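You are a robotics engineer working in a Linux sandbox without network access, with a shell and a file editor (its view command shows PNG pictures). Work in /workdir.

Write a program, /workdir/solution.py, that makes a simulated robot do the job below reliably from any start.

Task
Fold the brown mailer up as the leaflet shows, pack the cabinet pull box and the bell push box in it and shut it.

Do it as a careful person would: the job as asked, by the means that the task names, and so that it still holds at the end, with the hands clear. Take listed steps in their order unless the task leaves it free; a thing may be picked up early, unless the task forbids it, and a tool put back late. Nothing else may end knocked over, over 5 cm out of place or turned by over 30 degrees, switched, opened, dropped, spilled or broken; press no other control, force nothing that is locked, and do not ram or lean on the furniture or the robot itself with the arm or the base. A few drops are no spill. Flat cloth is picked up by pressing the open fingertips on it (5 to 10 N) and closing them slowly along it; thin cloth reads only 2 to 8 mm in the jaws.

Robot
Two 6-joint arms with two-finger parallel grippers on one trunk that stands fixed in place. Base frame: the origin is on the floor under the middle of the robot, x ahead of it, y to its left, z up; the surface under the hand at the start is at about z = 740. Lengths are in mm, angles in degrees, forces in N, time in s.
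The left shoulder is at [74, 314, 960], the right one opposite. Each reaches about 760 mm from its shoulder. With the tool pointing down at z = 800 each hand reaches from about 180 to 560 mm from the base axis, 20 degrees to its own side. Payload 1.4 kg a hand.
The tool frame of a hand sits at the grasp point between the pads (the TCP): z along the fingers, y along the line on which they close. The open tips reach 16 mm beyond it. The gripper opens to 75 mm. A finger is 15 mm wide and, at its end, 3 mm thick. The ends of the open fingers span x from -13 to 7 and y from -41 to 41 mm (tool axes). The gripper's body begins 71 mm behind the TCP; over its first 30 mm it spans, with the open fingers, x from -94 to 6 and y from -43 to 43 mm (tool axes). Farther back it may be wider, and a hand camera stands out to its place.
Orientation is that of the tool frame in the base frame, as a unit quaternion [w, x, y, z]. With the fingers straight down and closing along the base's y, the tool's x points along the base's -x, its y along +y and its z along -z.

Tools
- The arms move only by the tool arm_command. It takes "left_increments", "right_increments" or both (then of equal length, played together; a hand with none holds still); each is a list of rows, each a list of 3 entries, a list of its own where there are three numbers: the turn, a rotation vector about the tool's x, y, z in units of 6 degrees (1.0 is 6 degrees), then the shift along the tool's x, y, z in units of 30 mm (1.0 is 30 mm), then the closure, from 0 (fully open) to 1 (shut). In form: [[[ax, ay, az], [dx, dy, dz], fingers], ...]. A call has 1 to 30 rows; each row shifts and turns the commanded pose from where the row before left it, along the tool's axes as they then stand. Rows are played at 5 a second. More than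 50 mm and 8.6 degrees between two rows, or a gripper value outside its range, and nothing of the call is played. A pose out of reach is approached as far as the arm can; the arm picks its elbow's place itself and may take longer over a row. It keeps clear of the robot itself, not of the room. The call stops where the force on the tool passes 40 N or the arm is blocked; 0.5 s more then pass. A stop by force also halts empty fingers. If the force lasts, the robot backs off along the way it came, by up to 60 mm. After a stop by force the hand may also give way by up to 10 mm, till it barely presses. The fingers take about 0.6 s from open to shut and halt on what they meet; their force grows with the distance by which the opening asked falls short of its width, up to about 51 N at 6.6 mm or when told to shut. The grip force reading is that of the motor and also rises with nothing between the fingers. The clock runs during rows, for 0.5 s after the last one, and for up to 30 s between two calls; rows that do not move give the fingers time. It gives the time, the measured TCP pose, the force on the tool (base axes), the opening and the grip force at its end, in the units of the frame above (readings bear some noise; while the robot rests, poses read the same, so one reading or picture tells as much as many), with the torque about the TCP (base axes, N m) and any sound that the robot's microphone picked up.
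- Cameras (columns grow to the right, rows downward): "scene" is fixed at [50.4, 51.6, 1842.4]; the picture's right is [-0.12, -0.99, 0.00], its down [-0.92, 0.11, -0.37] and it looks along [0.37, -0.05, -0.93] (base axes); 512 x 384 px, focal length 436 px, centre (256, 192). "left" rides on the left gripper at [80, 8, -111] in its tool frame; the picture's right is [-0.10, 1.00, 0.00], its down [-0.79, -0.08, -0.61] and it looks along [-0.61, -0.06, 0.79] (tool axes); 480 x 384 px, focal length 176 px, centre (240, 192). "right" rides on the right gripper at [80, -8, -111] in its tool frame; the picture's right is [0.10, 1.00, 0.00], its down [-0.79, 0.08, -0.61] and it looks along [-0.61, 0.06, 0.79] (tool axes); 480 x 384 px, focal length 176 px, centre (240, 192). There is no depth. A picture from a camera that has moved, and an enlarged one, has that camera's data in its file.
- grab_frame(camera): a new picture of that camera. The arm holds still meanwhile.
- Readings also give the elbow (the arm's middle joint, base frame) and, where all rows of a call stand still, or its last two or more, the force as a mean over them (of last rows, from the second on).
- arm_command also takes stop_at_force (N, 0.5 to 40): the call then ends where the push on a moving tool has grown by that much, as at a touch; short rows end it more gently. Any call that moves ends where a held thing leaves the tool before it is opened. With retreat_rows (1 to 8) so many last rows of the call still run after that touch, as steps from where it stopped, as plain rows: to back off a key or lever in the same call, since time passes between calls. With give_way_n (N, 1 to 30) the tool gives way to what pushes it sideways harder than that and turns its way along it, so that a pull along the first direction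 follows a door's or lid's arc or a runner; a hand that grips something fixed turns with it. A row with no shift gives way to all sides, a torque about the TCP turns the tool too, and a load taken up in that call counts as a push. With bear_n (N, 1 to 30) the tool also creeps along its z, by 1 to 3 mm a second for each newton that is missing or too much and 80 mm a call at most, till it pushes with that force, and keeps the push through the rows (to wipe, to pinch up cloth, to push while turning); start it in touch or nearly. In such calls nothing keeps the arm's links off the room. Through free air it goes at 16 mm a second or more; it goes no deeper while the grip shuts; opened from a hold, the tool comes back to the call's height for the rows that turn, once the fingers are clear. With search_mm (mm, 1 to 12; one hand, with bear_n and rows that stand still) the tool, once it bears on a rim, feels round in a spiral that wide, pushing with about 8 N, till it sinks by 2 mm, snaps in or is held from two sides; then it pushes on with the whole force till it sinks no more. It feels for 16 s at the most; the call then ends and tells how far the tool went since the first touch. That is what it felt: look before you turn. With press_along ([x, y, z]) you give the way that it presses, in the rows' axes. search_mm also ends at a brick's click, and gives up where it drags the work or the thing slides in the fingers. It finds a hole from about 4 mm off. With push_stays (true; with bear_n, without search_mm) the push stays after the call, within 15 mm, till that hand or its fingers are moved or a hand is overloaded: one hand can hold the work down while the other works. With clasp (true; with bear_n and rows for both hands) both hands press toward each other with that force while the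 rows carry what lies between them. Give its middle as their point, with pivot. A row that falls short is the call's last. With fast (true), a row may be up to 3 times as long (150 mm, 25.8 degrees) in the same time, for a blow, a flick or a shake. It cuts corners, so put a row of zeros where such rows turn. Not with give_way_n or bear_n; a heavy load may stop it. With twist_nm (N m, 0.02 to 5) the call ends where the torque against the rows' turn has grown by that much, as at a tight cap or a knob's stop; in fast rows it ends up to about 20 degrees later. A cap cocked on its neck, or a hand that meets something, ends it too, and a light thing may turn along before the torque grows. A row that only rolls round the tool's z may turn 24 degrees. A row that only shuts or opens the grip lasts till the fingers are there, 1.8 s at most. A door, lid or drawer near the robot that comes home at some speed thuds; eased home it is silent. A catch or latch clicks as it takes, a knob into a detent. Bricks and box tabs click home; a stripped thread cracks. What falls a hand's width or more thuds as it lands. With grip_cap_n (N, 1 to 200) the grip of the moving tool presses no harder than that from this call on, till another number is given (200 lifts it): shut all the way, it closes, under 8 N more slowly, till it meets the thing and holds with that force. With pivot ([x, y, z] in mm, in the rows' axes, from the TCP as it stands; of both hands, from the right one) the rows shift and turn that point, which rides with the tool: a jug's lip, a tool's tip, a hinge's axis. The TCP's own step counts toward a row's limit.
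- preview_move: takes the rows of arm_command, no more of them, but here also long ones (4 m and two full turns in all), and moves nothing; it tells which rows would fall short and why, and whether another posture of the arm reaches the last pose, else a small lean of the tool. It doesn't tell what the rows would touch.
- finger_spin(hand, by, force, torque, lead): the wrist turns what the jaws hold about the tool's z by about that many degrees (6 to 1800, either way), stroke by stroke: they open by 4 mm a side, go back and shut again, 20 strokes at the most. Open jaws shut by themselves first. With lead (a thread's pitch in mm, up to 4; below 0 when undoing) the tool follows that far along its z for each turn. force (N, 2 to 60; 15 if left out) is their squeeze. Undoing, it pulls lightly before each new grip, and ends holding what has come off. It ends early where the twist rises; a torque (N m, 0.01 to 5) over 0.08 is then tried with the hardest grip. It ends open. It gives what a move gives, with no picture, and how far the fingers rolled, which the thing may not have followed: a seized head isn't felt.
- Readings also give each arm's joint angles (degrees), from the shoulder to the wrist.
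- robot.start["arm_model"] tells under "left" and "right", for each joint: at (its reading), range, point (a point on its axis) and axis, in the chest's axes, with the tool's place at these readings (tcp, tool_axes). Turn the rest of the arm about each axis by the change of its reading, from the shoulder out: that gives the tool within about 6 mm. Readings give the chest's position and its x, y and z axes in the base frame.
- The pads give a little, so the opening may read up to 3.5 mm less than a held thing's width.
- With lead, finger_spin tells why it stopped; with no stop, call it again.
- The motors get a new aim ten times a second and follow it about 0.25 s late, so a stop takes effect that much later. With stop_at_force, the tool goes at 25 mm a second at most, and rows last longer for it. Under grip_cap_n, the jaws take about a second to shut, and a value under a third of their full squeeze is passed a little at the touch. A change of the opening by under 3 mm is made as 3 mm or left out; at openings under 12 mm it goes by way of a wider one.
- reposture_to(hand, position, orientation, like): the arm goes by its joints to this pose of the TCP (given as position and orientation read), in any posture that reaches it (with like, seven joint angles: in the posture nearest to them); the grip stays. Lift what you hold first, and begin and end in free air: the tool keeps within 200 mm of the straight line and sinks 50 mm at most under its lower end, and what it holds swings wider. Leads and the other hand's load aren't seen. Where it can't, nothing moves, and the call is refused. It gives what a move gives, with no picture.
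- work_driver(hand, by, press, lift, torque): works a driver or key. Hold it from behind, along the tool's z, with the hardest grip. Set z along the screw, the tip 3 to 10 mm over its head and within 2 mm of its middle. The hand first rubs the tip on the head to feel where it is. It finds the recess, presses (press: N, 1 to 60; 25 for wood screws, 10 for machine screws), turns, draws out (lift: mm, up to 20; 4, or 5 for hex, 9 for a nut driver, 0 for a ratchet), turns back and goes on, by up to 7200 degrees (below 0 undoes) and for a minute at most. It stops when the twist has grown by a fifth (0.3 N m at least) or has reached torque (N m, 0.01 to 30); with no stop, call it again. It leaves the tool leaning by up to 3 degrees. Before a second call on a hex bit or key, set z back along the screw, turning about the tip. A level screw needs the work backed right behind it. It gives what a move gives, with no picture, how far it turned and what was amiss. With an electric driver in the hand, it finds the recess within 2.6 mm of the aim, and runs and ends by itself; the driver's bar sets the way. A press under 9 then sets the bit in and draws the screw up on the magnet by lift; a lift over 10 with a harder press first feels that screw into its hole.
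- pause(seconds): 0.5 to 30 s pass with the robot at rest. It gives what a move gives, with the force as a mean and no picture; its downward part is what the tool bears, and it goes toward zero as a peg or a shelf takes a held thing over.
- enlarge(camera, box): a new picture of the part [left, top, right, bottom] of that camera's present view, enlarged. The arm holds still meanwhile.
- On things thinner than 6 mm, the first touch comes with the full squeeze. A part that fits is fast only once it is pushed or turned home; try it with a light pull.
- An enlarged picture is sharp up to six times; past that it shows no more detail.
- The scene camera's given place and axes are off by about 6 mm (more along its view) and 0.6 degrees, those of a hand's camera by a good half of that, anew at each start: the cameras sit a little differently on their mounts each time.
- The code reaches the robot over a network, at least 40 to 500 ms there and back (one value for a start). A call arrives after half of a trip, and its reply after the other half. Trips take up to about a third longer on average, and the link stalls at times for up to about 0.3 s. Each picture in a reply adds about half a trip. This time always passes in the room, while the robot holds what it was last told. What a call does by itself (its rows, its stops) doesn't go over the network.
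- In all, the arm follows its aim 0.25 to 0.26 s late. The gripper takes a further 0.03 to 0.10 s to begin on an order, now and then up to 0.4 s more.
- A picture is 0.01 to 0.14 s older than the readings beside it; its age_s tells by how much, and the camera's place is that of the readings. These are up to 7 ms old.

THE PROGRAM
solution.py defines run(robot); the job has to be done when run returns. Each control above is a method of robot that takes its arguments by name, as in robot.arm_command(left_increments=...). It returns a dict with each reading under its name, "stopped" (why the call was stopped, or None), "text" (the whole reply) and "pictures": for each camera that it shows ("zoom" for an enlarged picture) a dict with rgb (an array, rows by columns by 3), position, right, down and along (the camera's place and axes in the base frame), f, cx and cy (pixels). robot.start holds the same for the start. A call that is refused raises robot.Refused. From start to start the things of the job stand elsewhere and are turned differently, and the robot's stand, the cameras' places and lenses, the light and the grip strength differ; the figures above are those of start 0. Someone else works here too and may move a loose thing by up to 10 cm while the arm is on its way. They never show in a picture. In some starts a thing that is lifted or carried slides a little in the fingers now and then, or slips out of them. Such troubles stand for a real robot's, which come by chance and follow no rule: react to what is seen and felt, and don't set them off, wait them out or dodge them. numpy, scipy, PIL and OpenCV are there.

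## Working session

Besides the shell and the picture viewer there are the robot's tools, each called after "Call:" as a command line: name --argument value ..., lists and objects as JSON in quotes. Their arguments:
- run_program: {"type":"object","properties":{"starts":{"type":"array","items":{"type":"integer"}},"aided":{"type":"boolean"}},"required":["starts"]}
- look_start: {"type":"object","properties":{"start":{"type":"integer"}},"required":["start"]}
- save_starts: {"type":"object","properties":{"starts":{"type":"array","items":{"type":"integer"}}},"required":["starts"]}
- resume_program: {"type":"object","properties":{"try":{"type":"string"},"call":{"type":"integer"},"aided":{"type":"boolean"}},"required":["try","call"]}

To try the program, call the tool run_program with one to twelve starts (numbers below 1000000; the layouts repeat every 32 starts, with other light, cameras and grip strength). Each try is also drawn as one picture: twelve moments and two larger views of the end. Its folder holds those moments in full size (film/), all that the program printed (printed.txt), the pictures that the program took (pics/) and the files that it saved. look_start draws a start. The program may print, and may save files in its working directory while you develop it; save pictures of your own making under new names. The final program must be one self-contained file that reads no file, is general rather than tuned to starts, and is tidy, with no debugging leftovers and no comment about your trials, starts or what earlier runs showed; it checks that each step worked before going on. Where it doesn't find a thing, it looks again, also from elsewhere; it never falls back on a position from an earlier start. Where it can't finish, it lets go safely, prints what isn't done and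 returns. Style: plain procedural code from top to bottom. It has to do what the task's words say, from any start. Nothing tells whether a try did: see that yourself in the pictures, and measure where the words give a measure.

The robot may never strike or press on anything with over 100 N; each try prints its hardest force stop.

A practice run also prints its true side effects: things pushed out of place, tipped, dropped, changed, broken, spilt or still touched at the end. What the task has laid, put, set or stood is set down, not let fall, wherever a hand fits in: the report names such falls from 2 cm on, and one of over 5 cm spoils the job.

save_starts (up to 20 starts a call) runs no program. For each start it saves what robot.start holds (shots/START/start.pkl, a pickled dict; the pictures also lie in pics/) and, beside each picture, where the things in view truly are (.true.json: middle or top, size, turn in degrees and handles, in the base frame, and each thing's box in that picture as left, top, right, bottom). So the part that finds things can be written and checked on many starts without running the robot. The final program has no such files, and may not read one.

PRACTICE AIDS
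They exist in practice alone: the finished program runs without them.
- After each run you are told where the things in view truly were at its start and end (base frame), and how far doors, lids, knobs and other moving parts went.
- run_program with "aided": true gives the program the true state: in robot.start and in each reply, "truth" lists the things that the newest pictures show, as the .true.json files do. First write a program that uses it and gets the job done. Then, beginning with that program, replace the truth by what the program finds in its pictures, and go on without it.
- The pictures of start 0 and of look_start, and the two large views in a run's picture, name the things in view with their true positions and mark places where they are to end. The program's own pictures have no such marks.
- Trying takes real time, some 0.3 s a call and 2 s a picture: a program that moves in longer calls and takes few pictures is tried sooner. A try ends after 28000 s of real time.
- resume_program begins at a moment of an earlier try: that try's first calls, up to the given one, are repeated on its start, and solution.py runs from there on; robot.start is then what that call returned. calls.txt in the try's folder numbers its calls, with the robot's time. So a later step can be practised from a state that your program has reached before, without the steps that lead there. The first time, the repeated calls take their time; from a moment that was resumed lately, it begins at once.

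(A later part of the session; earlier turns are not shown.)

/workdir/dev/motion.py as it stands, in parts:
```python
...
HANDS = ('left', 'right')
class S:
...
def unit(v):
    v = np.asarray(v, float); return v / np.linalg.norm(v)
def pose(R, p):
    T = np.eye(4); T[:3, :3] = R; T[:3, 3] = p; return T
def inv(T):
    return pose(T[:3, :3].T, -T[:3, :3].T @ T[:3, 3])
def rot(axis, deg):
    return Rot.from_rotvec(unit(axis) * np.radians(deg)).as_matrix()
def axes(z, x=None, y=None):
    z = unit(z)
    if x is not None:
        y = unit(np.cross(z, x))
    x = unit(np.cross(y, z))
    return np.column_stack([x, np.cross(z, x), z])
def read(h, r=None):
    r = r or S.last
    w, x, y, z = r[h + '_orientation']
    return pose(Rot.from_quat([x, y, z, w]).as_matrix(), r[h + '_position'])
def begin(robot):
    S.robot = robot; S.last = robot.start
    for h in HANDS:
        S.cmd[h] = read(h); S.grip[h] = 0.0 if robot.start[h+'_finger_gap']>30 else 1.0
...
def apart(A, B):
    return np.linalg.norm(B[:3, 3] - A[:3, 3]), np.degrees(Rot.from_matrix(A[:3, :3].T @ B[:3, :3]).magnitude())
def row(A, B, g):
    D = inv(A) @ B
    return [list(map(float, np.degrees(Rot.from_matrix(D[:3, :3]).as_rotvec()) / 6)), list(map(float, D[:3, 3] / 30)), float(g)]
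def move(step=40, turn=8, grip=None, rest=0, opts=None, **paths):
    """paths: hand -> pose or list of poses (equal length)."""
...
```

View /workdir/pics/s.png

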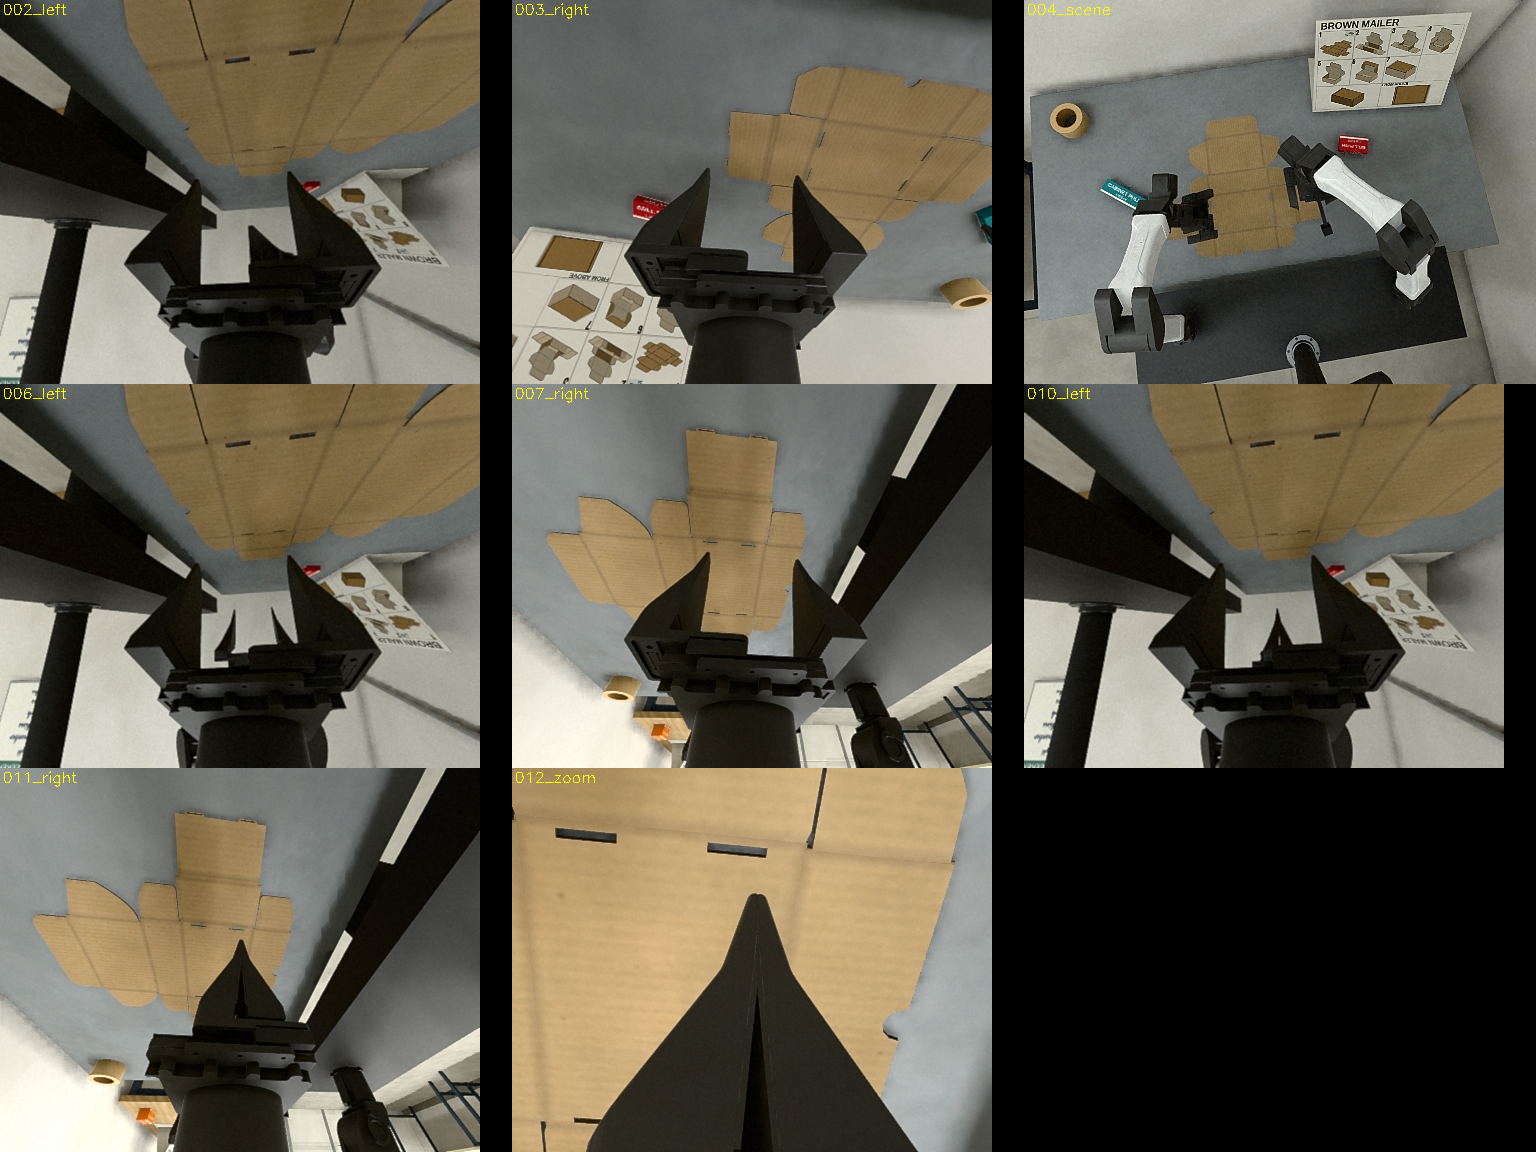

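```bash
cd /workdir && cat > rect.py <<'EOF'
import json,numpy as np,cv2
d='runs/004_start15/pics/'
a=np.radians(-91.2);R=np.array([[np.cos(a),-np.sin(a),0],[np.sin(a),np.cos(a),0],[0,0,1]]);c=np.array([367.2,111.8,743])
sc=2.6
X,Y=np.meshgrid(np.arange(-260,260,1/sc),np.arange(330,-150,-1/sc))
P=np.stack([X,Y,0*X],-1)@R.T+c
out=np.zeros(X.shape+(3,),np.uint8)
for i in (8,11,9,10):
    j=json.load(open(d+f'{i:03d}_zoom.json'));im=cv2.imread(d+f'{i:03d}_zoom.png')
    Q=P-j['position'];z=Q@j['along'];u=Q@j['right']/z*j['f']+j['cx']-.5;v=Q@j['down']/z*j['f']+j['cy']-.5
    w=cv2.remap(im,u.astype('f4'),v.astype('f4'),cv2.INTER_CUBIC);m=(u>1)&(u<510)&(v>1)&(v<382);out[m]=w[m]
cv2.imwrite('pics/rect_raw.png',out)
out=cv2.convertScaleAbs(out,alpha=1.6)
for x in range(-250,260,50):
    cv2.putText(out,str(x),(int((x+260)*sc),12),0,.4,(0,255,255))
    for y in range(-150,330,50):
        cv2.drawMarker(out,(int((x+260)*sc),int((330-y)*sc)),(0,0,255),0,6); cv2.putText(out,str(y),(0,int((330-y)*sc)),0,.4,(0,255,255))
cv2.imwrite('pics/s.png',out)
EOF
python3 rect.py
```

```text
(no output)
```

View /workdir/pics/s.png

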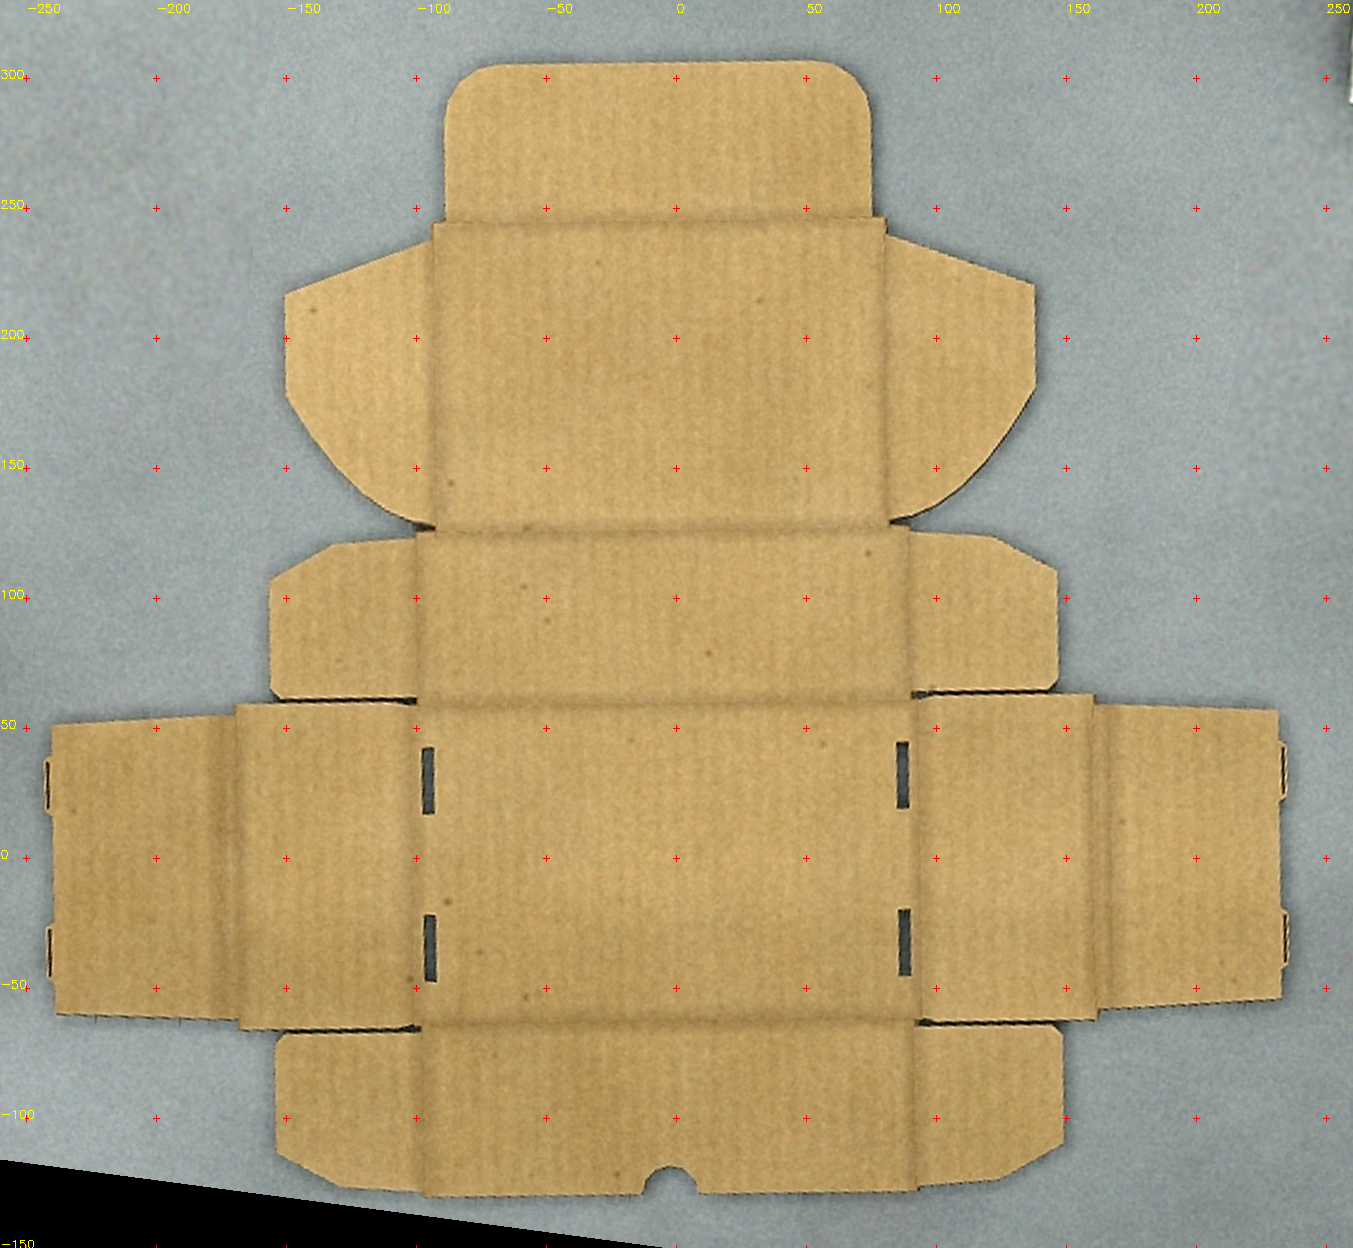

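```bash
cd /workdir && cat > dev/model.py <<'EOF'

# ---------------------------------------------------------------- the mailer's shape
# Mailer frame: origin in the middle of the floor (mid thickness), X along its length,
# Y toward the lid, Z up.  Outlines are given for the flat blank.
CARD = 3.0
HALF_X, HALF_Y, WALL = 98.2, 61.5, 66.8


def mirrored(points, sx=1, sy=1):
    return [(sx * x, sy * y) for x, y in points]


def make_panels():
    """name -> (parent, point on the hinge, hinge axis, outline); positive angles fold up."""
    ear = [(94.9, 64.2), (148, 64.6), (151.6, 68), (151.6, 110), (126.7, 123.8), (94.9, 125.8)]
    wing = [(87.1, 130.2), (100, 133.5), (113, 141), (129, 158), (144.2, 181.3), (144.2, 220.2), (87.1, 240.5)]
    corner = [(59.1 + 23 * np.cos(a), 284.8 + 23 * np.sin(a)) for a in np.radians([0, 22, 45, 68, 90])]
    notch = [(10.5 * np.cos(a), -127.7 + 10.5 * np.sin(a)) for a in np.radians([180, 135, 90, 45, 0])]
    flap = [(82.1, 247.6)] + corner
    panels = {
        'floor': (None, (0, 0), (1, 0), [(-HALF_X, -HALF_Y), (HALF_X, -HALF_Y), (HALF_X, HALF_Y), (-HALF_X, HALF_Y)]),
        'front': ('floor', (0, -HALF_Y), (-1, 0), [(-94.9, -127.7)] + notch + [(94.9, -127.7), (94.9, -HALF_Y), (-94.9, -HALF_Y)]),
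        'back': ('floor', (0, HALF_Y), (1, 0), [(-94.9, HALF_Y), (94.9, HALF_Y), (94.9, 128.3), (-94.9, 128.3)]),
        'lid': ('back', (0, 128.3), (1, 0), [(-87.1, 128.3), (87.1, 128.3), (87.1, 247.6), (-87.1, 247.6)]),
        'flap': ('lid', (0, 247.6), (1, 0), flap + mirrored(flap, -1)[::-1]),
    }
    for side, s in (('left', -1), ('right', 1)):
        for name, parent, x, outline in (
                ('front ear', 'front', 94.9, mirrored(ear, 1, -1)[::-1]),
                ('back ear', 'back', 94.9, ear),
                ('wing', 'lid', 87.1, wing),
                ('outer', 'floor', HALF_X, [(HALF_X, -62.3), (165.2, -62.3), (165.2, 62.3), (HALF_X, 62.3)]),
                ('top', side + ' outer', 165.2, [(165.2, -59), (172, -58.7), (172, 58.7), (165.2, 59)]),
                ('inner', side + ' top', 172, [(172, -58.7), (235.8, -55.5), (235.8, 55.5), (172, 58.7)])):
            panels[side + ' ' + name] = (parent, (s * x, 0), (0, -s), mirrored(outline, s)[::s])
    return {k: (p, np.array([*at, 0.0]), np.array([*ax, 0.0]), np.array(o, float)) for k, (p, at, ax, o) in panels.items()}


PANELS = make_panels()
HINGES = [k for k in PANELS if k != 'floor']
SLOTS = [np.array([(x - 2.4, y - 12.8), (x - 2.4, y + 12.8), (x + 2.4, y + 12.8), (x + 2.4, y - 12.8)])
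         for x in (-91.2, 91.2) for y in (-32.1, 32.1)]


def panel_frames(angles):
    """Pose of each panel in the mailer frame; it maps flat coordinates to folded ones."""
    frames = {'floor': np.eye(4)}
    for name in HINGES:
        parent, at, axis, _ = PANELS[name]
        R = rot(axis, angles.get(name, 0.0))
        frames[name] = frames[parent] @ pose(R, at - R @ at)
    return frames


def inside(outline, xy):
    x, y = xy[..., 0, None], xy[..., 1, None]
    a, b = outline, np.roll(outline, -1, 0)
    crosses = (a[:, 1] > y) != (b[:, 1] > y)
    at = a[:, 0] + (y - a[:, 1]) * (b[:, 0] - a[:, 0]) / (b[:, 1] - a[:, 1] + 1e-12)
    return (crosses & (x < at)).sum(-1) % 2 == 1


def make_rim(spacing=5.0):
    """Points along all cut edges: panel number, flat place, outward normal."""
    names = list(PANELS)
    rim = []
    for k, name in enumerate(names):
        for outline in [PANELS[name][3]] + (SLOTS if name == 'floor' else []):
            for a, b in zip(outline, np.roll(outline, -1, 0)):
                length = np.linalg.norm(b - a)
                if length < 7:
                    continue
                n = max(1, int(length / spacing))
                t = (b - a) / length
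                for s in (np.arange(n) + 0.5) / n:
                    rim.append([k, *(a + s * (b - a)), 0, t[1], -t[0], 0])
    rim = np.array(rim)
    covered = lambda d: np.any([inside(PANELS[n][3], rim[:, 1:3] + d * rim[:, 4:6]) for n in names], 0)
    in_slot = np.any([inside(s, rim[:, 1:3] + 0.5 * rim[:, 4:6]) for s in SLOTS], 0)
    keep = ~covered(0.5) | in_slot
    return rim[keep, 0].astype(int), rim[keep, 1:4], rim[keep, 4:7], (covered(4.0) & ~in_slot)[keep]


RIM_PANEL, RIM_AT, RIM_OUT, RIM_SLIT = make_rim()


def camera_pose(pic):
    R = np.column_stack([pic['right'], pic['down'], pic['along']])
    return pose(Rot.from_matrix(R).as_matrix(), pic['position'])


def apply(T, points):
    return np.asarray(points, float) @ T[:3, :3].T + T[:3, 3]


def to_pixels(pic, q):
    """Camera coordinates -> array column and row."""
    return q[..., :2] / np.maximum(q[..., 2:], 1.0) * pic['f'] + [pic['cx'] - 0.5, pic['cy'] - 0.5]
EOF
cat > dev/e2.py <<'EOF'
import pickle
def run(robot):
    begin(robot)
    log=[]
    def snap(cam,box=None):
        r=robot.enlarge(camera=cam,box=box) if box else robot.grab_frame(camera=cam)
        p=r['pictures']['zoom' if box else cam]
        log.append(dict(cam=cam,box=box,pic=p,state={k:v for k,v in S.last.items() if k!='pictures'},truth=r.get('truth'),cmd=dict(S.cmd)))
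    down=axes([0,0,-1],x=[-1,0,0])
    rng=np.random.default_rng(1)
    park={h:pose(down,[250,s*450,980]) for h,s in (('left',1),('right',-1))}
    move(**park,rest=1)
    snap('scene')
    m=[t for t in robot.start['truth'] if t['name']=='brown mailer'][0]['centre']
    for h,s in (('left',1),('right',-1)):
        for k in range(16):
            p=np.array([rng.uniform(300,430),s*rng.uniform(-10,140)+m[1]*0.5,rng.uniform(815,900)])
            radial=unit([p[0]-60,p[1]-s*300,0]); az=np.degrees(np.arctan2(radial[1],radial[0]))
            R=rot(np.cross(radial,[0,0,1]),rng.uniform(-5,35))@rot(radial,rng.uniform(-25,25))@rot([0,0,1],az+rng.uniform(-100,100))@down
            move(**{h:pose(R,p)},rest=3)
            snap(h)
        move(**{h:park[h]})
    pickle.dump(dict(log=log,start=robot.start),open('log.pkl','wb'))
EOF
cat dev/motion.py dev/e2.py > solution.py
```

```text
(no output)
```

Call:
run_program --starts '[15,11,27]' --aided true

```text
start 15: the program ran to its end; ended at 112 s after 68 calls; force stops 0; side effects: none; picture: runs/007_start15/film.png
truly, at the start (base frame, mm): brown mailer middle [367.0, 112.0, 741.0], turned -91.0 degrees; cabinet pull box middle [473.0, 466.0, 750.0], turned -127.0 degrees; brown mailer inside top [371.0, 112.0, 743.0], turned -91.0 degrees; bell push box middle [520.0, -268.0, 750.0], turned 74.0 degrees; brown mailer left inner wall middle [371.0, 317.0, 741.0], turned to 0.0 degrees (shut 90.0, open 0.0); brown mailer left wall top middle [370.0, 281.0, 741.0], turned to 0.0 degrees (shut 90.0, open 0.0); brown mailer right inner wall middle [363.0, -93.0, 741.0], turned to 0.0 degrees (shut 90.0, open 0.0); brown mailer left front ear middle [276.0, 236.0, 741.0], turned to -0.0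 degrees (shut 90.0, open 0.0); brown mailer left outer wall middle [370.0, 244.0, 741.0], turned to 0.0 degrees (shut 90.0, open 0.0); brown mailer right wall top middle [364.0, -57.0, 741.0], turned to 0.0 degrees (shut 90.0, open 0.0); brown mailer left back ear middle [463.0, 232.0, 741.0], turned to 0.0 degrees (shut 90.0, open 0.0); leaflet middle [726.0, -380.0, 873.0], turned -96.0 degrees
truly, at the end (base frame, mm): brown mailer middle [367.0, 112.0, 741.0], turned -91.0 degrees; cabinet pull box middle [473.0, 466.0, 750.0], turned -127.0 degrees; brown mailer inside top [371.0, 112.0, 743.0], turned -91.0 degrees; bell push box middle [520.0, -268.0, 750.0], turned 74.0 degrees; brown mailer left inner wall middle [371.0, 317.0, 741.0], turned to 0.0 degrees (shut 90.0, open 0.0); brown mailer left wall top middle [370.0, 281.0, 741.0], turned to 0.0 degrees (shut 90.0, open 0.0); brown mailer right front ear middle [271.0, -9.0, 741.0], turned to -0.0 degrees (shut 90.0, open 0.0); brown mailer left front ear middle [276.0, 236.0, 741.0], turned to -0.0 degrees (shut 90.0, open 0.0); brown mailer right inner wall middle [363.0, -93.0, 741.0], turned to 0.0 degrees (shut 90.0, open 0.0); brown mailer left outer wall middle [370.0, 244.0, 741.0], turned to 0.0 degrees (shut 90.0, open 0.0); brown mailer right wall top middle [364.0, -57.0, 741.0], turned to 0.0 degrees (shut 90.0, open 0.0); brown mailer right outer wall middle [365.0, -20.0, 741.0], turned to 0.0 degrees (shut 90.0, open 0.0); brown mailer left back ear middle [463.0, 232.0, 741.0], turned to 0.0 degrees (shut 90.0, open 0.0); brown mailer front wall middle [273.0, 113.0, 741.0], turned to 0.0 degrees (shut 90.0, open 0.0); brown mailer right back ear middle [459.0, -13.0, 741.0], turned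 to 0.0 degrees (shut 90.0, open 0.0); brown mailer left lid wing middle [558.0, 220.0, 741.0], turned to 0.0 degrees (shut 90.0, open 0.0)
truly, parts that move: brown mailer left inner wall turns from 90 (shut) to 0 (open) degrees: 0 at the start, 0 to 0 on the way, 0 at the end; brown mailer left wall top turns from 90 (shut) to 0 (open) degrees: 0 at the start, 0 to 0 on the way, 0 at the end; brown mailer right inner wall turns from 90 (shut) to 0 (open) degrees: 0 at the start, 0 to 0 on the way, 0 at the end; brown mailer left front ear turns from 90 (shut) to 0 (open) degrees: -0 at the start, -0 to -0 on the way, -0 at the end; brown mailer left outer wall turns from 90 (shut) to 0 (open) degrees: 0 at the start, 0 to 0 on the way, 0 at the end; brown mailer right wall top turns from 90 (shut) to 0 (open) degrees: 0 at the start, 0 to 0 on the way, 0 at the end; brown mailer left back ear turns from 90 (shut) to 0 (open) degrees: 0 at the start, 0 to 0 on the way, 0 at the end; brown mailer front wall turns from 90 (shut) to 0 (open) degrees: 0 at the start, 0 to 0 on the way, 0 at the end

start 11: the program ran to its end; ended at 106 s after 68 calls; force stops 0; side effects: none; picture: runs/007_start11/film.png
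truly, at the start (base frame, mm): brown mailer middle [369.0, 14.0, 741.0], turned -94.0 degrees; cabinet pull box middle [390.0, 347.0, 750.0], turned -19.0 degrees; brown mailer inside top [373.0, 13.0, 743.0], turned -94.0 degrees; bell push box middle [494.0, -270.0, 750.0], turned 17.0 degrees; brown mailer left front ear middle [284.0, 142.0, 741.0], turned to -0.0 degrees (shut 90.0, open 0.0); brown mailer left outer wall middle [378.0, 145.0, 741.0], turned to 0.0 degrees (shut 90.0, open 0.0); brown mailer left wall top middle [380.0, 182.0, 741.0], turned to 0.0 degrees (shut 90.0, open 0.0); brown mailer front wall middle [275.0, 20.0, 741.0], turned to 0.0 degrees (shut 90.0, open 0.0); brown mailer left inner wall middle [383.0, 218.0, 741.0], turned to 0.0 degrees (shut 90.0, open 0.0); brown mailer right front ear middle [267.0, -102.0, 741.0], turned to -0.0 degrees (shut 90.0, open 0.0); brown mailer left back ear middle [471.0, 130.0, 741.0], turned to 0.0 degrees (shut 90.0, open 0.0); brown mailer right outer wall middle [360.0, -118.0, 741.0], turned to 0.0 degrees (shut 90.0, open 0.0); brown mailer right wall top middle [358.0, -155.0, 741.0], turned to 0.0 degrees (shut 90.0, open 0.0); brown mailer back wall middle [464.0, 7.0, 741.0], turned to -0.0 degrees (shut 90.0, open 0.0); brown mailer right inner wall middle [355.0, -191.0, 741.0], turned to 0.0 degrees (shut 90.0, open 0.0); brown mailer right back ear middle [454.0, -115.0, 741.0], turned to 0.0 degrees (shut 90.0, open 0.0)
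truly, at the end (base frame, mm): brown mailer middle [369.0, 14.0, 741.0], turned -94.0 degrees; cabinet pull box middle [390.0, 347.0, 750.0], turned -19.0 degrees; brown mailer inside top [373.0, 13.0, 743.0], turned -94.0 degrees; bell push box middle [494.0, -270.0, 750.0], turned 17.0 degrees; brown mailer left inner wall middle [383.0, 218.0, 741.0], turned to 0.0 degrees (shut 90.0, open 0.0); brown mailer right inner wall middle [355.0, -191.0, 741.0], turned to 0.0 degrees (shut 90.0, open 0.0); brown mailer left wall top middle [380.0, 182.0, 741.0], turned to 0.0 degrees (shut 90.0, open 0.0); brown mailer left front ear middle [284.0, 142.0, 741.0], turned to -0.0 degrees (shut 90.0, open 0.0); brown mailer right wall top middle [358.0, -155.0, 741.0], turned to 0.0 degrees (shut 90.0, open 0.0); brown mailer left outer wall middle [378.0, 145.0, 741.0], turned to 0.0 degrees (shut 90.0, open 0.0); brown mailer right front ear middle [267.0, -102.0, 741.0], turned to -0.0 degrees (shut 90.0, open 0.0); brown mailer right outer wall middle [360.0, -118.0, 741.0], turned to 0.0 degrees (shut 90.0, open 0.0)
truly, parts that move: brown mailer left front ear turns from 90 (shut) to 0 (open) degrees: -0 at the start, -0 to -0 on the way, -0 at the end; brown mailer left outer wall turns from 90 (shut) to 0 (open) degrees: 0 at the start, 0 to 0 on the way, 0 at the end; brown mailer left wall top turns from 90 (shut) to 0 (open) degrees: 0 at the start, 0 to 0 on the way, 0 at the end; brown mailer front wall turns from 90 (shut) to 0 (open) degrees: 0 at the start, 0 to 0 on the way, 0 at the end; brown mailer left inner wall turns from 90 (shut) to 0 (open) degrees: 0 at the start, 0 to 0 on the way, 0 at the end; brown mailer right front ear turns from 90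 (shut) to 0 (open) degrees: -0 at the start, -0 to -0 on the way, -0 at the end; brown mailer left back ear turns from 90 (shut) to 0 (open) degrees: 0 at the start, 0 to 0 on the way, 0 at the end; brown mailer right outer wall turns from 90 (shut) to 0 (open) degrees: 0 at the start, 0 to 0 on the way, 0 at the end

start 27: the program ran to its end; ended at 104 s after 68 calls; force stops 0; side effects: none; picture: runs/007_start27/film.png
truly, at the start (base frame, mm): brown mailer middle [400.0, 18.0, 741.0], turned -85.0 degrees; cabinet pull box middle [483.0, 303.0, 750.0], turned 154.0 degrees; brown mailer inside top [404.0, 18.0, 743.0], turned -85.0 degrees; bell push box middle [556.0, -218.0, 750.0], turned -144.0 degrees; brown mailer left inner wall middle [384.0, 223.0, 741.0], turned to 0.0 degrees (shut 90.0, open 0.0); brown mailer right inner wall middle [417.0, -186.0, 741.0], turned to 0.0 degrees (shut 90.0, open 0.0); brown mailer left wall top middle [387.0, 186.0, 741.0], turned to 0.0 degrees (shut 90.0, open 0.0); brown mailer right wall top middle [414.0, -150.0, 741.0], turned to 0.0 degrees (shut 90.0, open 0.0); leaflet middle [755.0, -404.0, 873.0], turned -91.0 degrees; brown mailer left outer wall middle [390.0, 150.0, 741.0], turned to 0.0 degrees (shut 90.0, open 0.0); brown mailer right front ear middle [317.0, -112.0, 741.0], turned to -0.0 degrees (shut 90.0, open 0.0)
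truly, at the end (base frame, mm): brown mailer middle [400.0, 18.0, 741.0], turned -85.0 degrees; cabinet pull box middle [483.0, 303.0, 750.0], turned 154.0 degrees; brown mailer inside top [404.0, 18.0, 743.0], turned -85.0 degrees; bell push box middle [556.0, -218.0, 750.0], turned -144.0 degrees; brown mailer left inner wall middle [384.0, 223.0, 741.0], turned to 0.0 degrees (shut 90.0, open 0.0); brown mailer left wall top middle [387.0, 186.0, 741.0], turned to 0.0 degrees (shut 90.0, open 0.0); brown mailer right inner wall middle [417.0, -186.0, 741.0], turned to 0.0 degrees (shut 90.0, open 0.0); brown mailer left front ear middle [297.0, 133.0, 741.0], turned to -0.0 degrees (shut 90.0, open 0.0); brown mailer left outer wall middle [390.0, 150.0, 741.0], turned to 0.0 degrees (shut 90.0, open 0.0); brown mailer right wall top middle [414.0, -150.0, 741.0], turned to 0.0 degrees (shut 90.0, open 0.0); brown mailer right front ear middle [317.0, -112.0, 741.0], turned to -0.0 degrees (shut 90.0, open 0.0); brown mailer right outer wall middle [411.0, -113.0, 741.0], turned to 0.0 degrees (shut 90.0, open 0.0); brown mailer left back ear middle [484.0, 148.0, 741.0], turned to 0.0 degrees (shut 90.0, open 0.0)
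truly, parts that move: brown mailer left inner wall turns from 90 (shut) to 0 (open) degrees: 0 at the start, 0 to 0 on the way, 0 at the end; brown mailer right inner wall turns from 90 (shut) to 0 (open) degrees: 0 at the start, 0 to 0 on the way, 0 at the end; brown mailer left wall top turns from 90 (shut) to 0 (open) degrees: 0 at the start, 0 to 0 on the way, 0 at the end; brown mailer right wall top turns from 90 (shut) to 0 (open) degrees: 0 at the start, 0 to 0 on the way, 0 at the end; brown mailer left outer wall turns from 90 (shut) to 0 (open) degrees: 0 at the start, 0 to 0 on the way, 0 at the end; brown mailer right front ear turns from 90 (shut) to 0 (open) degrees: -0 at the start, -0 to -0 on the way, -0 at the end; brown mailer left front ear turns from 90 (shut) to 0 (open) degrees: -0 at the start, -0 to -0 on the way, -0 at the end; brown mailer right outer wall turns from 90 (shut) to 0 (open) degrees: 0 at the start, 0 to 0 on the way, 0 at the end
```

```bash
cd /workdir; ls runs
```

```text
002_start1
004_start15
005_start15
006_start15
007_start11
007_start15
007_start27
```

```bash
cd /workdir && cat > dev/flatfit.py <<'EOF'
exec(open('/workdir/dev/motion.py').read()); exec(open('/workdir/dev/model.py').read())
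import pickle,glob
from scipy.ndimage import map_coordinates
def brown(pic):
    im=cv2.GaussianBlur(pic['rgb'].astype('f4'),(0,0),0.7)
    return (im[...,0]-im[...,2])/(im.sum(-1)+60), im.mean(-1)
def twist(d):
    return pose(Rot.from_rotvec(d[3:]).as_matrix(),d[:3])
def flatfit(pic,M,verbose=False):
    """returns camera<-mailer"""
    B,L=brown(pic); T=inv(camera_pose(pic))@M
    im=cv2.GaussianBlur(pic['rgb'].astype('f4'),(0,0),0.7); RB=im[...,0]-im[...,2]
    keep=~RIM_SLIT; at=RIM_AT[keep]; out=RIM_OUT[keep]
    for rng_ in (25,18,12,8,5,3,3,2):
        cam=inv(T)[:3,3]; P=at.copy(); P[:,2]=np.where(((cam-at)*out).sum(1)>0,-1.5,1.5)
        q=apply(T,P); uv=to_pixels(pic,q); tan=np.cross([0,0,1],out)
        t=to_pixels(pic,apply(T,P+tan))-uv; n=np.stack([t[:,1],-t[:,0]],1); n/=np.linalg.norm(n,axis=1,keepdims=True)+1e-9
        n*=np.sign(((to_pixels(pic,apply(T,P+out))-uv)*n).sum(1))[:,None]
        s=np.arange(-rng_-2,rng_+2.1,0.5); pts=uv[:,None]+s[None,:,None]*n[:,None]
        g=lambda I:map_coordinates(I,[pts[...,1],pts[...,0]],order=1,cval=np.nan)
        b=g(B); l=g(L); rb=g(RB)
        score=(b[:,:-8]-b[:,8:]); score[(l[:,8:]<48)|np.isnan(score)]=0
        j=score.argmax(1); ok=(score.max(1)>0.06)&(q[:,2]>20)
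        d=np.nan_to_num(np.maximum(rb[:,:-1]-rb[:,1:],0))**2; sm=(s[:-1]+s[1:])/2
        w=d*(np.abs(sm[None]-s[j+4][:,None])<2); e=(w*sm).sum(1)/(w.sum(1)+1e-9)
        z=q[:,2:]; dq=np.c_[n*pic['f']/z,-(n*q[:,:2]).sum(1,keepdims=True)*pic['f']/z**2]
        J=np.c_[dq,np.cross(q,dq)][ok]; e=e[ok]; x=np.zeros(6)
        for it in range(6):
            r=e-J@x; W=1/(1+(r/max(0.4,rng_/6))**2)
            x=np.linalg.solve(J.T@(J*W[:,None])+np.diag([1/100]*3+[100]*3),J.T@(W*e))
        T=twist(x)@T
    return T,ok.sum(),np.median(np.abs(r)),uv[ok]
def mailer_truth(tr):
    m=[t for t in tr if t['name']=='brown mailer'][0]
    A=[];Bq=[]
    key={'wall top':'top','outer wall':'outer','inner wall':'inner','lid wing':'wing','front wall':'front','back wall':'back','tuck flap':'flap'}
    yaw=m['yaw']; ys=[yaw]
    M=pose(rot([0,0,1],yaw),[*m['centre'][:2],741.5])
    return M
if __name__=='__main__':
  for st in (15,11,27):
    D=pickle.load(open(f'/workdir/runs/007_start{st}/log.pkl','rb')); M=mailer_truth(D['start']['truth'])
    for e in D['log'][1:]:
        T,n,res,uv=flatfit(e['pic'],M); h=e['cam']
        C=camera_pose(e['pic']); Ct=M@inv(T); Tr=read(h,e['state']); Tt=Ct@inv(C)@Tr
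        e['true']=Tt; e['n']=n; e['res']=res
        if st==15: print(st,h,n,round(res,2),'dp',Tt[:3,3]-Tr[:3,3],'dcam',Ct[:3,3]-C[:3,3],'dR',np.degrees(Rot.from_matrix(Tt[:3,:3]@Tr[:3,:3].T).as_rotvec()),np.array(e['state'][h+'_joint angles']))
    pickle.dump(D,open(f'/workdir/dev/cal{st}.pkl','wb'))
EOF
python3 dev/flatfit.py
```

```text
15 left 253 0.12 dp [-4.4  7.5 -8.9] dcam [ 3.1 13.7 -5.6] dR [ 0.6  1.5 -4.1] [ 16.2   5.    0.  140.1   2.1  79.3 -18.7]
15 left 228 0.11 dp [-4.1  9.3 -2.4] dcam [ 4.2 14.4  2.1] dR [-0.6  3.7 -3.1] [ 32.6  45.1   0.   69.3  69.5 101.8  10.9]
15 left 234 0.11 dp [-5.1  6.5 -4.1] dcam [ 3.6 11.3 -4.9] dR [-1.2  1.6 -3.7] [ 19.1  16.9   0.  119.5  34.   71.1 -25.8]
15 left 266 0.09 dp [-4.3  3.1 -3.6] dcam [-2.6  6.7 -1.2] dR [-0.1  2.5 -3.6] [ 30.2  14.8   0.  114.5  46.1  87.9  87.4]
15 left 234 0.08 dp [-3.2 -2.9  1.8] dcam [-3.   2.6  3.4] dR [-1.6  1.  -3.4] [ 8.3 29.4  0.  99.6 48.6 73.1 80.3]
15 left 244 0.13 dp [-5.3  5.4 -9.5] dcam [-4.3  9.9 -6.7] dR [ 1.5  2.1 -4. ] [ 32.5  12.    0.  123.6  19.3  92.9  79.6]
15 left 282 0.17 dp [-5.5  2.7 -2.5] dcam [-3.1  8.1  1.7] dR [-0.5  3.  -3.5] [ 32.1  17.2   0.  113.6  51.1  96.9  67.5]
15 left 269 0.17 dp [-8.1  5.6 -5.2] dcam [-4.4 12.1 -1.2] dR [ 0.4  2.3 -4.1] [ 29.5  18.8   0.  104.2  42.4  89.8  46.3]
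15 left 297 0.18 dp [-6.9 -1.  -3.4] dcam [-4.9  6.6 -2.4] dR [-0.8  0.7 -3.7] [  8.7   0.7   0.  136.7  23.2  68.3  43.1]
15 left 250 0.12 dp [ -1.3  14.6 -11.7] dcam [ 6.5 17.9 -3.1] dR [ 3.3  2.8 -4. ] [ 52.2   9.    0.  120.6  25.5 112.7   4.8]
15 left 191 0.08 dp [ 3.  17.1 -9.9] dcam [13.5 14.9 -2.3] dR [ 3.3  3.  -3.8] [ 54.9  17.9   0.  114.4  27.6 112.2 -30.2]
15 left 248 0.11 dp [-5.8  6.3 -9. ] dcam [ 2.4 11.7 -7.6] dR [ 0.2  0.8 -4.2] [ 20.6  -2.4   0.  135.   18.2  67.8 -13.6]
15 left 235 0.11 dp [-5.1  1.5 -2.9] dcam [-4.1  6.2  1.2] dR [-0.9  3.1 -3.4] [25.8 36.2  0.  81.5 65.2 98.5 80.7]
15 left 215 0.1 dp [-2.4 11.5 -5.1] dcam [10.  13.3 -3.9] dR [-0.3  4.3 -3.1] [ 30.   30.6   0.   95.5  53.4 103.9 -45.6]
15 left 189 0.11 dp [-0.4 13.  -4.6] dcam [ 9.9 13.8 -4.3] dR [-0.1  2.8 -3.4] [ 35.8  42.2   0.   66.8  68.5  84.5 -36. ]
15 left 163 0.13 dp [-2.8  9.7 -1.6] dcam [ 6.3 12.8 -2.1] dR [-1.   2.2 -3.4] [ 32.1  46.9   0.   67.3  68.9  78.9 -19.2]
15 right 264 0.18 dp [ -2.9 -11.6  -1.8] dcam [ -1.7 -10.2   1.1] dR [-1.6  0.3  0.5] [ 41.4  16.4   0.  118.4  22.9  80.5   8.5]
15 right 235 0.11 dp [-7.1 -2.4  2.7] dcam [-4.9 -1.1  4.4] dR [-1.4  1.2  0.8] [32.1 37.1  0.  76.4 57.2 86.4 54.2]
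15 right 231 0.11 dp [-1.7 -9.1  2.2] dcam [-0.1 -7.3  4. ] dR [-1.1  0.6  0.3] [40.6 68.2  0.  24.8 85.6 92.3  2.4]
15 right 239 0.1 dp [-6.7 -7.4 -2.2] dcam [-4.8 -5.5  0.4] dR [-2.   1.2  0.6] [39.8 36.   0.  85.8 35.5 90.  56.2]
15 right 231 0.1 dp [-5.1 -3.6 -0.3] dcam [-3.3 -1.4  0.3] dR [-1.8  1.3  0.5] [ 45.3  17.2   0.  107.9  41.8  97.4  89.2]
15 right 261 0.13 dp [-3.2 -8.9 -0.4] dcam [-1.8 -6.   1.9] dR [-2.2  0.8  0.3] [ 53.5  58.1   0.   40.6  73.  100.9  41.7]
15 right 284 0.18 dp [-4.1 -9.5 -2. ] dcam [-2.2 -8.1  1.4] dR [-1.9  0.5  0.8] [ 52.3  17.7   0.  110.1  29.9 111.2 -13.8]
15 right 174 0.07 dp [-5.5  0.2 -0.4] dcam [-4.3  1.7 -1.1] dR [-1.7  1.6  0.6] [ 48.6  30.    0.   97.1  46.5 112.1 116. ]
15 right 198 0.1 dp [-4.9 -2.8 -2.6] dcam [-3.4 -0.5 -2.8] dR [-2.   1.4  0.5] [ 49.1  10.3   0.  128.8  17.9 108.7 113.3]
15 right 224 0.16 dp [-2.9 -9.2  0. ] dcam [-1.6 -7.2  2.8] dR [-2.   0.8  0.3] [ 52.2  43.7   0.   74.5  51.6 124.1   5.9]
15 right 201 0.12 dp [  3.3 -11.8  -0.9] dcam [ 4.4 -7.8  2.4] dR [-2.3  0.2  0.5] [ 67.4  36.3   0.   95.1  32.4 119.2 -42.7]
15 right 212 0.2 dp [ 1.5 -9.1  1.4] dcam [ 3.5 -6.2  3.4] dR [-1.5  0.5  0.7] [ 53.7  34.    0.   87.1  54.9 101.  -38.3]
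15 right 315 0.15 dp [-6.6 -5.9 -0.6] dcam [-5.3 -3.8  0.8] dR [-2.1  0.8  0.8] [ 48.1   9.4   0.  115.6  39.3  92.5  66.7]
15 right 279 0.18 dp [-6.8 -6.7 -1.7] dcam [-5.4 -5.1  0.2] dR [-1.9  0.7  0.9] [ 40.1  22.3   0.  119.4   8.1  77.7  72.3]
15 right 168 0.11 dp [-5.5 -3.5 -3.1] dcam [-4.7 -2.3 -3. ] dR [-2.1  1.5  0. ] [ 53.6  33.9   0.   90.7  48.6 129.3  93. ]
15 right 259 0.12 dp [-6.  -9.5 -3. ] dcam [-4.5 -8.7  0.6] dR [-1.8  0.6  0.6] [40.1 26.5  0.  88.1 35.3 88.5  6.5]
```

```bash
cd /workdir && cat > dev/calstudy.py <<'EOF'
exec(open('/workdir/dev/flatfit.py').read().split("if __name__")[0])
from scipy.optimize import least_squares
J=[0,1,3,4,5,6]
def fk(am,q,full=False):
    T=np.eye(4); ax=[];pt=[]
    for k,j in enumerate(J):
        a=np.array(am['axis'][j]);p=np.array(am['point'][j])+[0,0,960]
        ax.append(T[:3,:3]@a);pt.append(apply(T,p))
        R=rot(a,q[k]-am['at'][j]); T=T@pose(R,p-R@p)
    T=T@pose(Rot.from_matrix(np.array(am['tool_axes']).T).as_matrix(),np.array(am['tcp'])+[0,0,960])
    return (T,np.array(ax),np.array(pt)) if full else T
def grav(am,q):
    T,ax,pt=fk(am,q,True)
    ms=[(0.0,pt[0],0),(1.2,(pt[1]+pt[2])/2,1),(0.9,(pt[2]+pt[3])/2,2),(0.45,pt[4],3),(0.4,pt[5],4),(0.7,apply(T,[-35,0,-90]),5)]
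    return np.array([sum(np.cross((p-pt[k])/1000,[0,0,-9.81*m])@ax[k] for m,p,l in ms if l>=k) for k in range(6)])
if __name__=='__main__':
 for st in (15,11,27):
  D=pickle.load(open(f'/workdir/dev/cal{st}.pkl','rb'))
  for h in HANDS:
    am=D['start']['arm_model'][h]; E=[e for e in D['log'][1:] if e['cam']==h and e['n']>100 and e['res']<0.3]
    Q=[np.array(e['state'][h+'_joint angles'])[J] for e in E]
    err=np.array([np.r_[fk(am,q)[:3,3]-read(h,e['state'])[:3,3],apart(fk(am,q),read(h,e['state']))[1]] for q,e in zip(Q,E)])
    print(st,h,len(E),'fk vs read',np.abs(err).max(0))
    G=[grav(am,q) for q in Q]
    for mode in (0,1,2):
        def res(x,raw=False):
            out=[]
            for q,e,g in zip(Q,E,G):
                dq=x[:6].copy()
                if mode>=1: dq+=g*x[15:21]
                if mode>=2: dq+=np.tanh(g/0.1)*x[21:27]
                P=fk(am,q+dq)@inv(fk(am,q))@read(h,e['state'])
                P=pose(rot([0,0,1],x[14]),[x[12],x[13],0])@P
                cam=inv(read(h,e['state']))@camera_pose(e['pic'])
                P=P@cam@twist(np.r_[x[6:9],np.radians(x[9:12])])@inv(cam)
                out.append(np.r_[P[:3,3]-e['true'][:3,3],np.degrees(Rot.from_matrix(P[:3,:3]@e['true'][:3,:3].T).as_rotvec())])
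            out=np.array(out)
            if raw: return out
            return np.r_[(out*[1,1,1,3,3,3]).ravel(),x[:6]/3,x[6:9]/3,x[9:12]/.4,x[12:14]/3,x[14]/.4,x[15:21]/1,x[21:27]/.5]
        x=least_squares(res,np.zeros(27)).x; np.set_printoptions(precision=2)
        print('   ',mode,'rms',res(x,True).std(0),'off',x[:6],'cam',x[6:12],*(['comp',x[15:21]] if mode else []),*(['back',x[21:27]] if mode>1 else []))
EOF
python3 dev/calstudy.py
```

```text
15 left 16 fk vs read [0.5 0.6 0.5 0.2]
    0 rms [0.8  0.82 0.83 0.22 0.18 0.16] off [-1.23 -0.19  1.27  1.4  -1.85 -4.08] cam [-2.35 -4.38 -2.27 -0.12 -0.31 -0.04]
    1 rms [0.55 0.74 0.74 0.18 0.16 0.17] off [-1.25  0.04 -1.18  1.55 -1.85 -4.18] cam [-2.24 -4.74 -1.6  -0.13 -0.31 -0.04] comp [ 0.   -0.01  0.43  0.19 -0.23  0.07]
    2 rms [0.51 0.69 0.73 0.17 0.14 0.16] off [-1.25  0.01 -1.27  1.46 -1.85 -4.18] cam [-2.25 -4.92 -1.43 -0.13 -0.31 -0.05] comp [-0.   -0.01  0.44  0.09 -0.84  0.03] back [ 0.    0.   -0.04  0.24  0.17  0.09]
15 right 16 fk vs read [0.64 0.6  0.55 0.24]
    0 rms [0.94 1.04 0.98 0.16 0.1  0.21] off [-0.63  0.12  0.67  0.79 -0.07 -1.15] cam [ 0.85 -0.72 -6.9  -0.04 -0.37 -0.34]
    1 rms [0.89 1.04 0.97 0.14 0.08 0.21] off [-0.64 -0.18  0.74  0.73 -0.04 -1.18] cam [ 0.88 -1.33 -6.11 -0.03 -0.36 -0.34] comp [-0.    0.02 -0.03  0.45  0.3   0.22]
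    2 rms [0.89 1.03 0.97 0.15 0.08 0.21] off [-0.64 -0.21  0.73  0.69 -0.04 -1.16] cam [ 0.87 -1.4  -6.07 -0.04 -0.35 -0.33] comp [-0.    0.02 -0.03  0.45  0.16  0.1 ] back [-0.   -0.01  0.02  0.06  0.05  0.24]
11 left 16 fk vs read [0.46 0.62 0.63 0.16]
    0 rms [0.83 0.84 0.92 0.18 0.11 0.19] off [ 0.09 -0.19  0.83 -2.05 -0.25 -0.52] cam [ 1.57 -2.47  4.52  0.07  0.19  0.09]
    1 rms [0.67 0.84 0.75 0.14 0.14 0.19] off [ 0.06 -0.63 -0.87 -2.04 -0.23 -0.53] cam [ 1.64 -2.69  5.04  0.08  0.19  0.08] comp [-0.    0.03  0.36  0.06 -0.01  0.12]
    2 rms [0.64 0.79 0.73 0.12 0.13 0.19] off [ 0.07 -0.63 -0.97 -2.12 -0.24 -0.53] cam [ 1.62 -2.88  5.21  0.08  0.18  0.08] comp [-0.    0.03  0.38 -0.03 -0.66  0.06] back [-0.   -0.02 -0.03  0.24  0.17  0.16]
11 right 16 fk vs read [0.45 0.52 0.69 0.24]
    0 rms [0.72 0.82 0.61 0.12 0.12 0.16] off [-0.27 -0.35  0.76 -0.64 -0.58 -0.74] cam [ 2.95  3.29 -3.96 -0.2   0.03 -0.13]
    1 rms [0.61 0.78 0.48 0.1  0.09 0.16] off [-0.22 -1.45  1.09 -0.69 -0.54 -0.65] cam [ 2.83  2.22 -2.53 -0.16  0.04 -0.12] comp [ 0.    0.08 -0.04  0.56  0.58  0.22]
    2 rms [0.61 0.73 0.47 0.12 0.08 0.15] off [-0.22 -1.52  1.14 -0.55 -0.54 -0.63] cam [ 2.8   2.12 -2.43 -0.15  0.04 -0.12] comp [-0.    0.08 -0.04  0.63  0.04  0.11] back [ 0.   -0.04  0.03 -0.19  0.14  0.27]
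27 left 16 fk vs read [0.44 0.45 0.76 0.18]
    0 rms [0.76 0.8  1.25 0.26 0.15 0.22] off [-1.02 -0.35  1.24 -0.59 -2.2   2.37] cam [-2.    0.14 -2.72  0.04 -0.14 -0.07]
    1 rms [0.52 0.83 0.98 0.2  0.18 0.23] off [-1.07 -0.89 -1.21 -0.53 -2.18  2.33] cam [-1.9  -0.33 -1.79  0.06 -0.13 -0.07] comp [-0.    0.04  0.5   0.18  0.24  0.16]
    2 rms [0.5  0.8  0.96 0.19 0.16 0.22] off [-1.06 -0.89 -1.31 -0.6  -2.19  2.34] cam [-1.91 -0.53 -1.63  0.06 -0.14 -0.07] comp [ 0.    0.04  0.51  0.08 -0.42  0.09] back [ 0.   -0.02 -0.04  0.24  0.17  0.22]
27 right 16 fk vs read [0.41 0.48 0.39 0.15]
    0 rms [0.89 1.07 0.97 0.17 0.1  0.19] off [ 0.39 -0.31  0.76 -1.81  0.16  3.06] cam [-1.08  0.7  -0.14  0.42 -0.12  0.04]
    1 rms [0.74 0.9  0.62 0.18 0.1  0.19] off [ 0.42 -2.    1.75 -1.87  0.2   3.19] cam [-1.24 -0.39  1.43  0.42 -0.13  0.04] comp [ 0.    0.13 -0.12  0.54  0.17  0.19]
    2 rms [0.72 0.85 0.63 0.19 0.11 0.18] off [ 0.42 -2.    1.74 -1.67  0.2   3.21] cam [-1.28 -0.4   1.44  0.42 -0.14  0.04] comp [-0.    0.13 -0.12  0.6   0.13  0.09] back [-0.   -0.06  0.05 -0.25  0.01  0.23]
```

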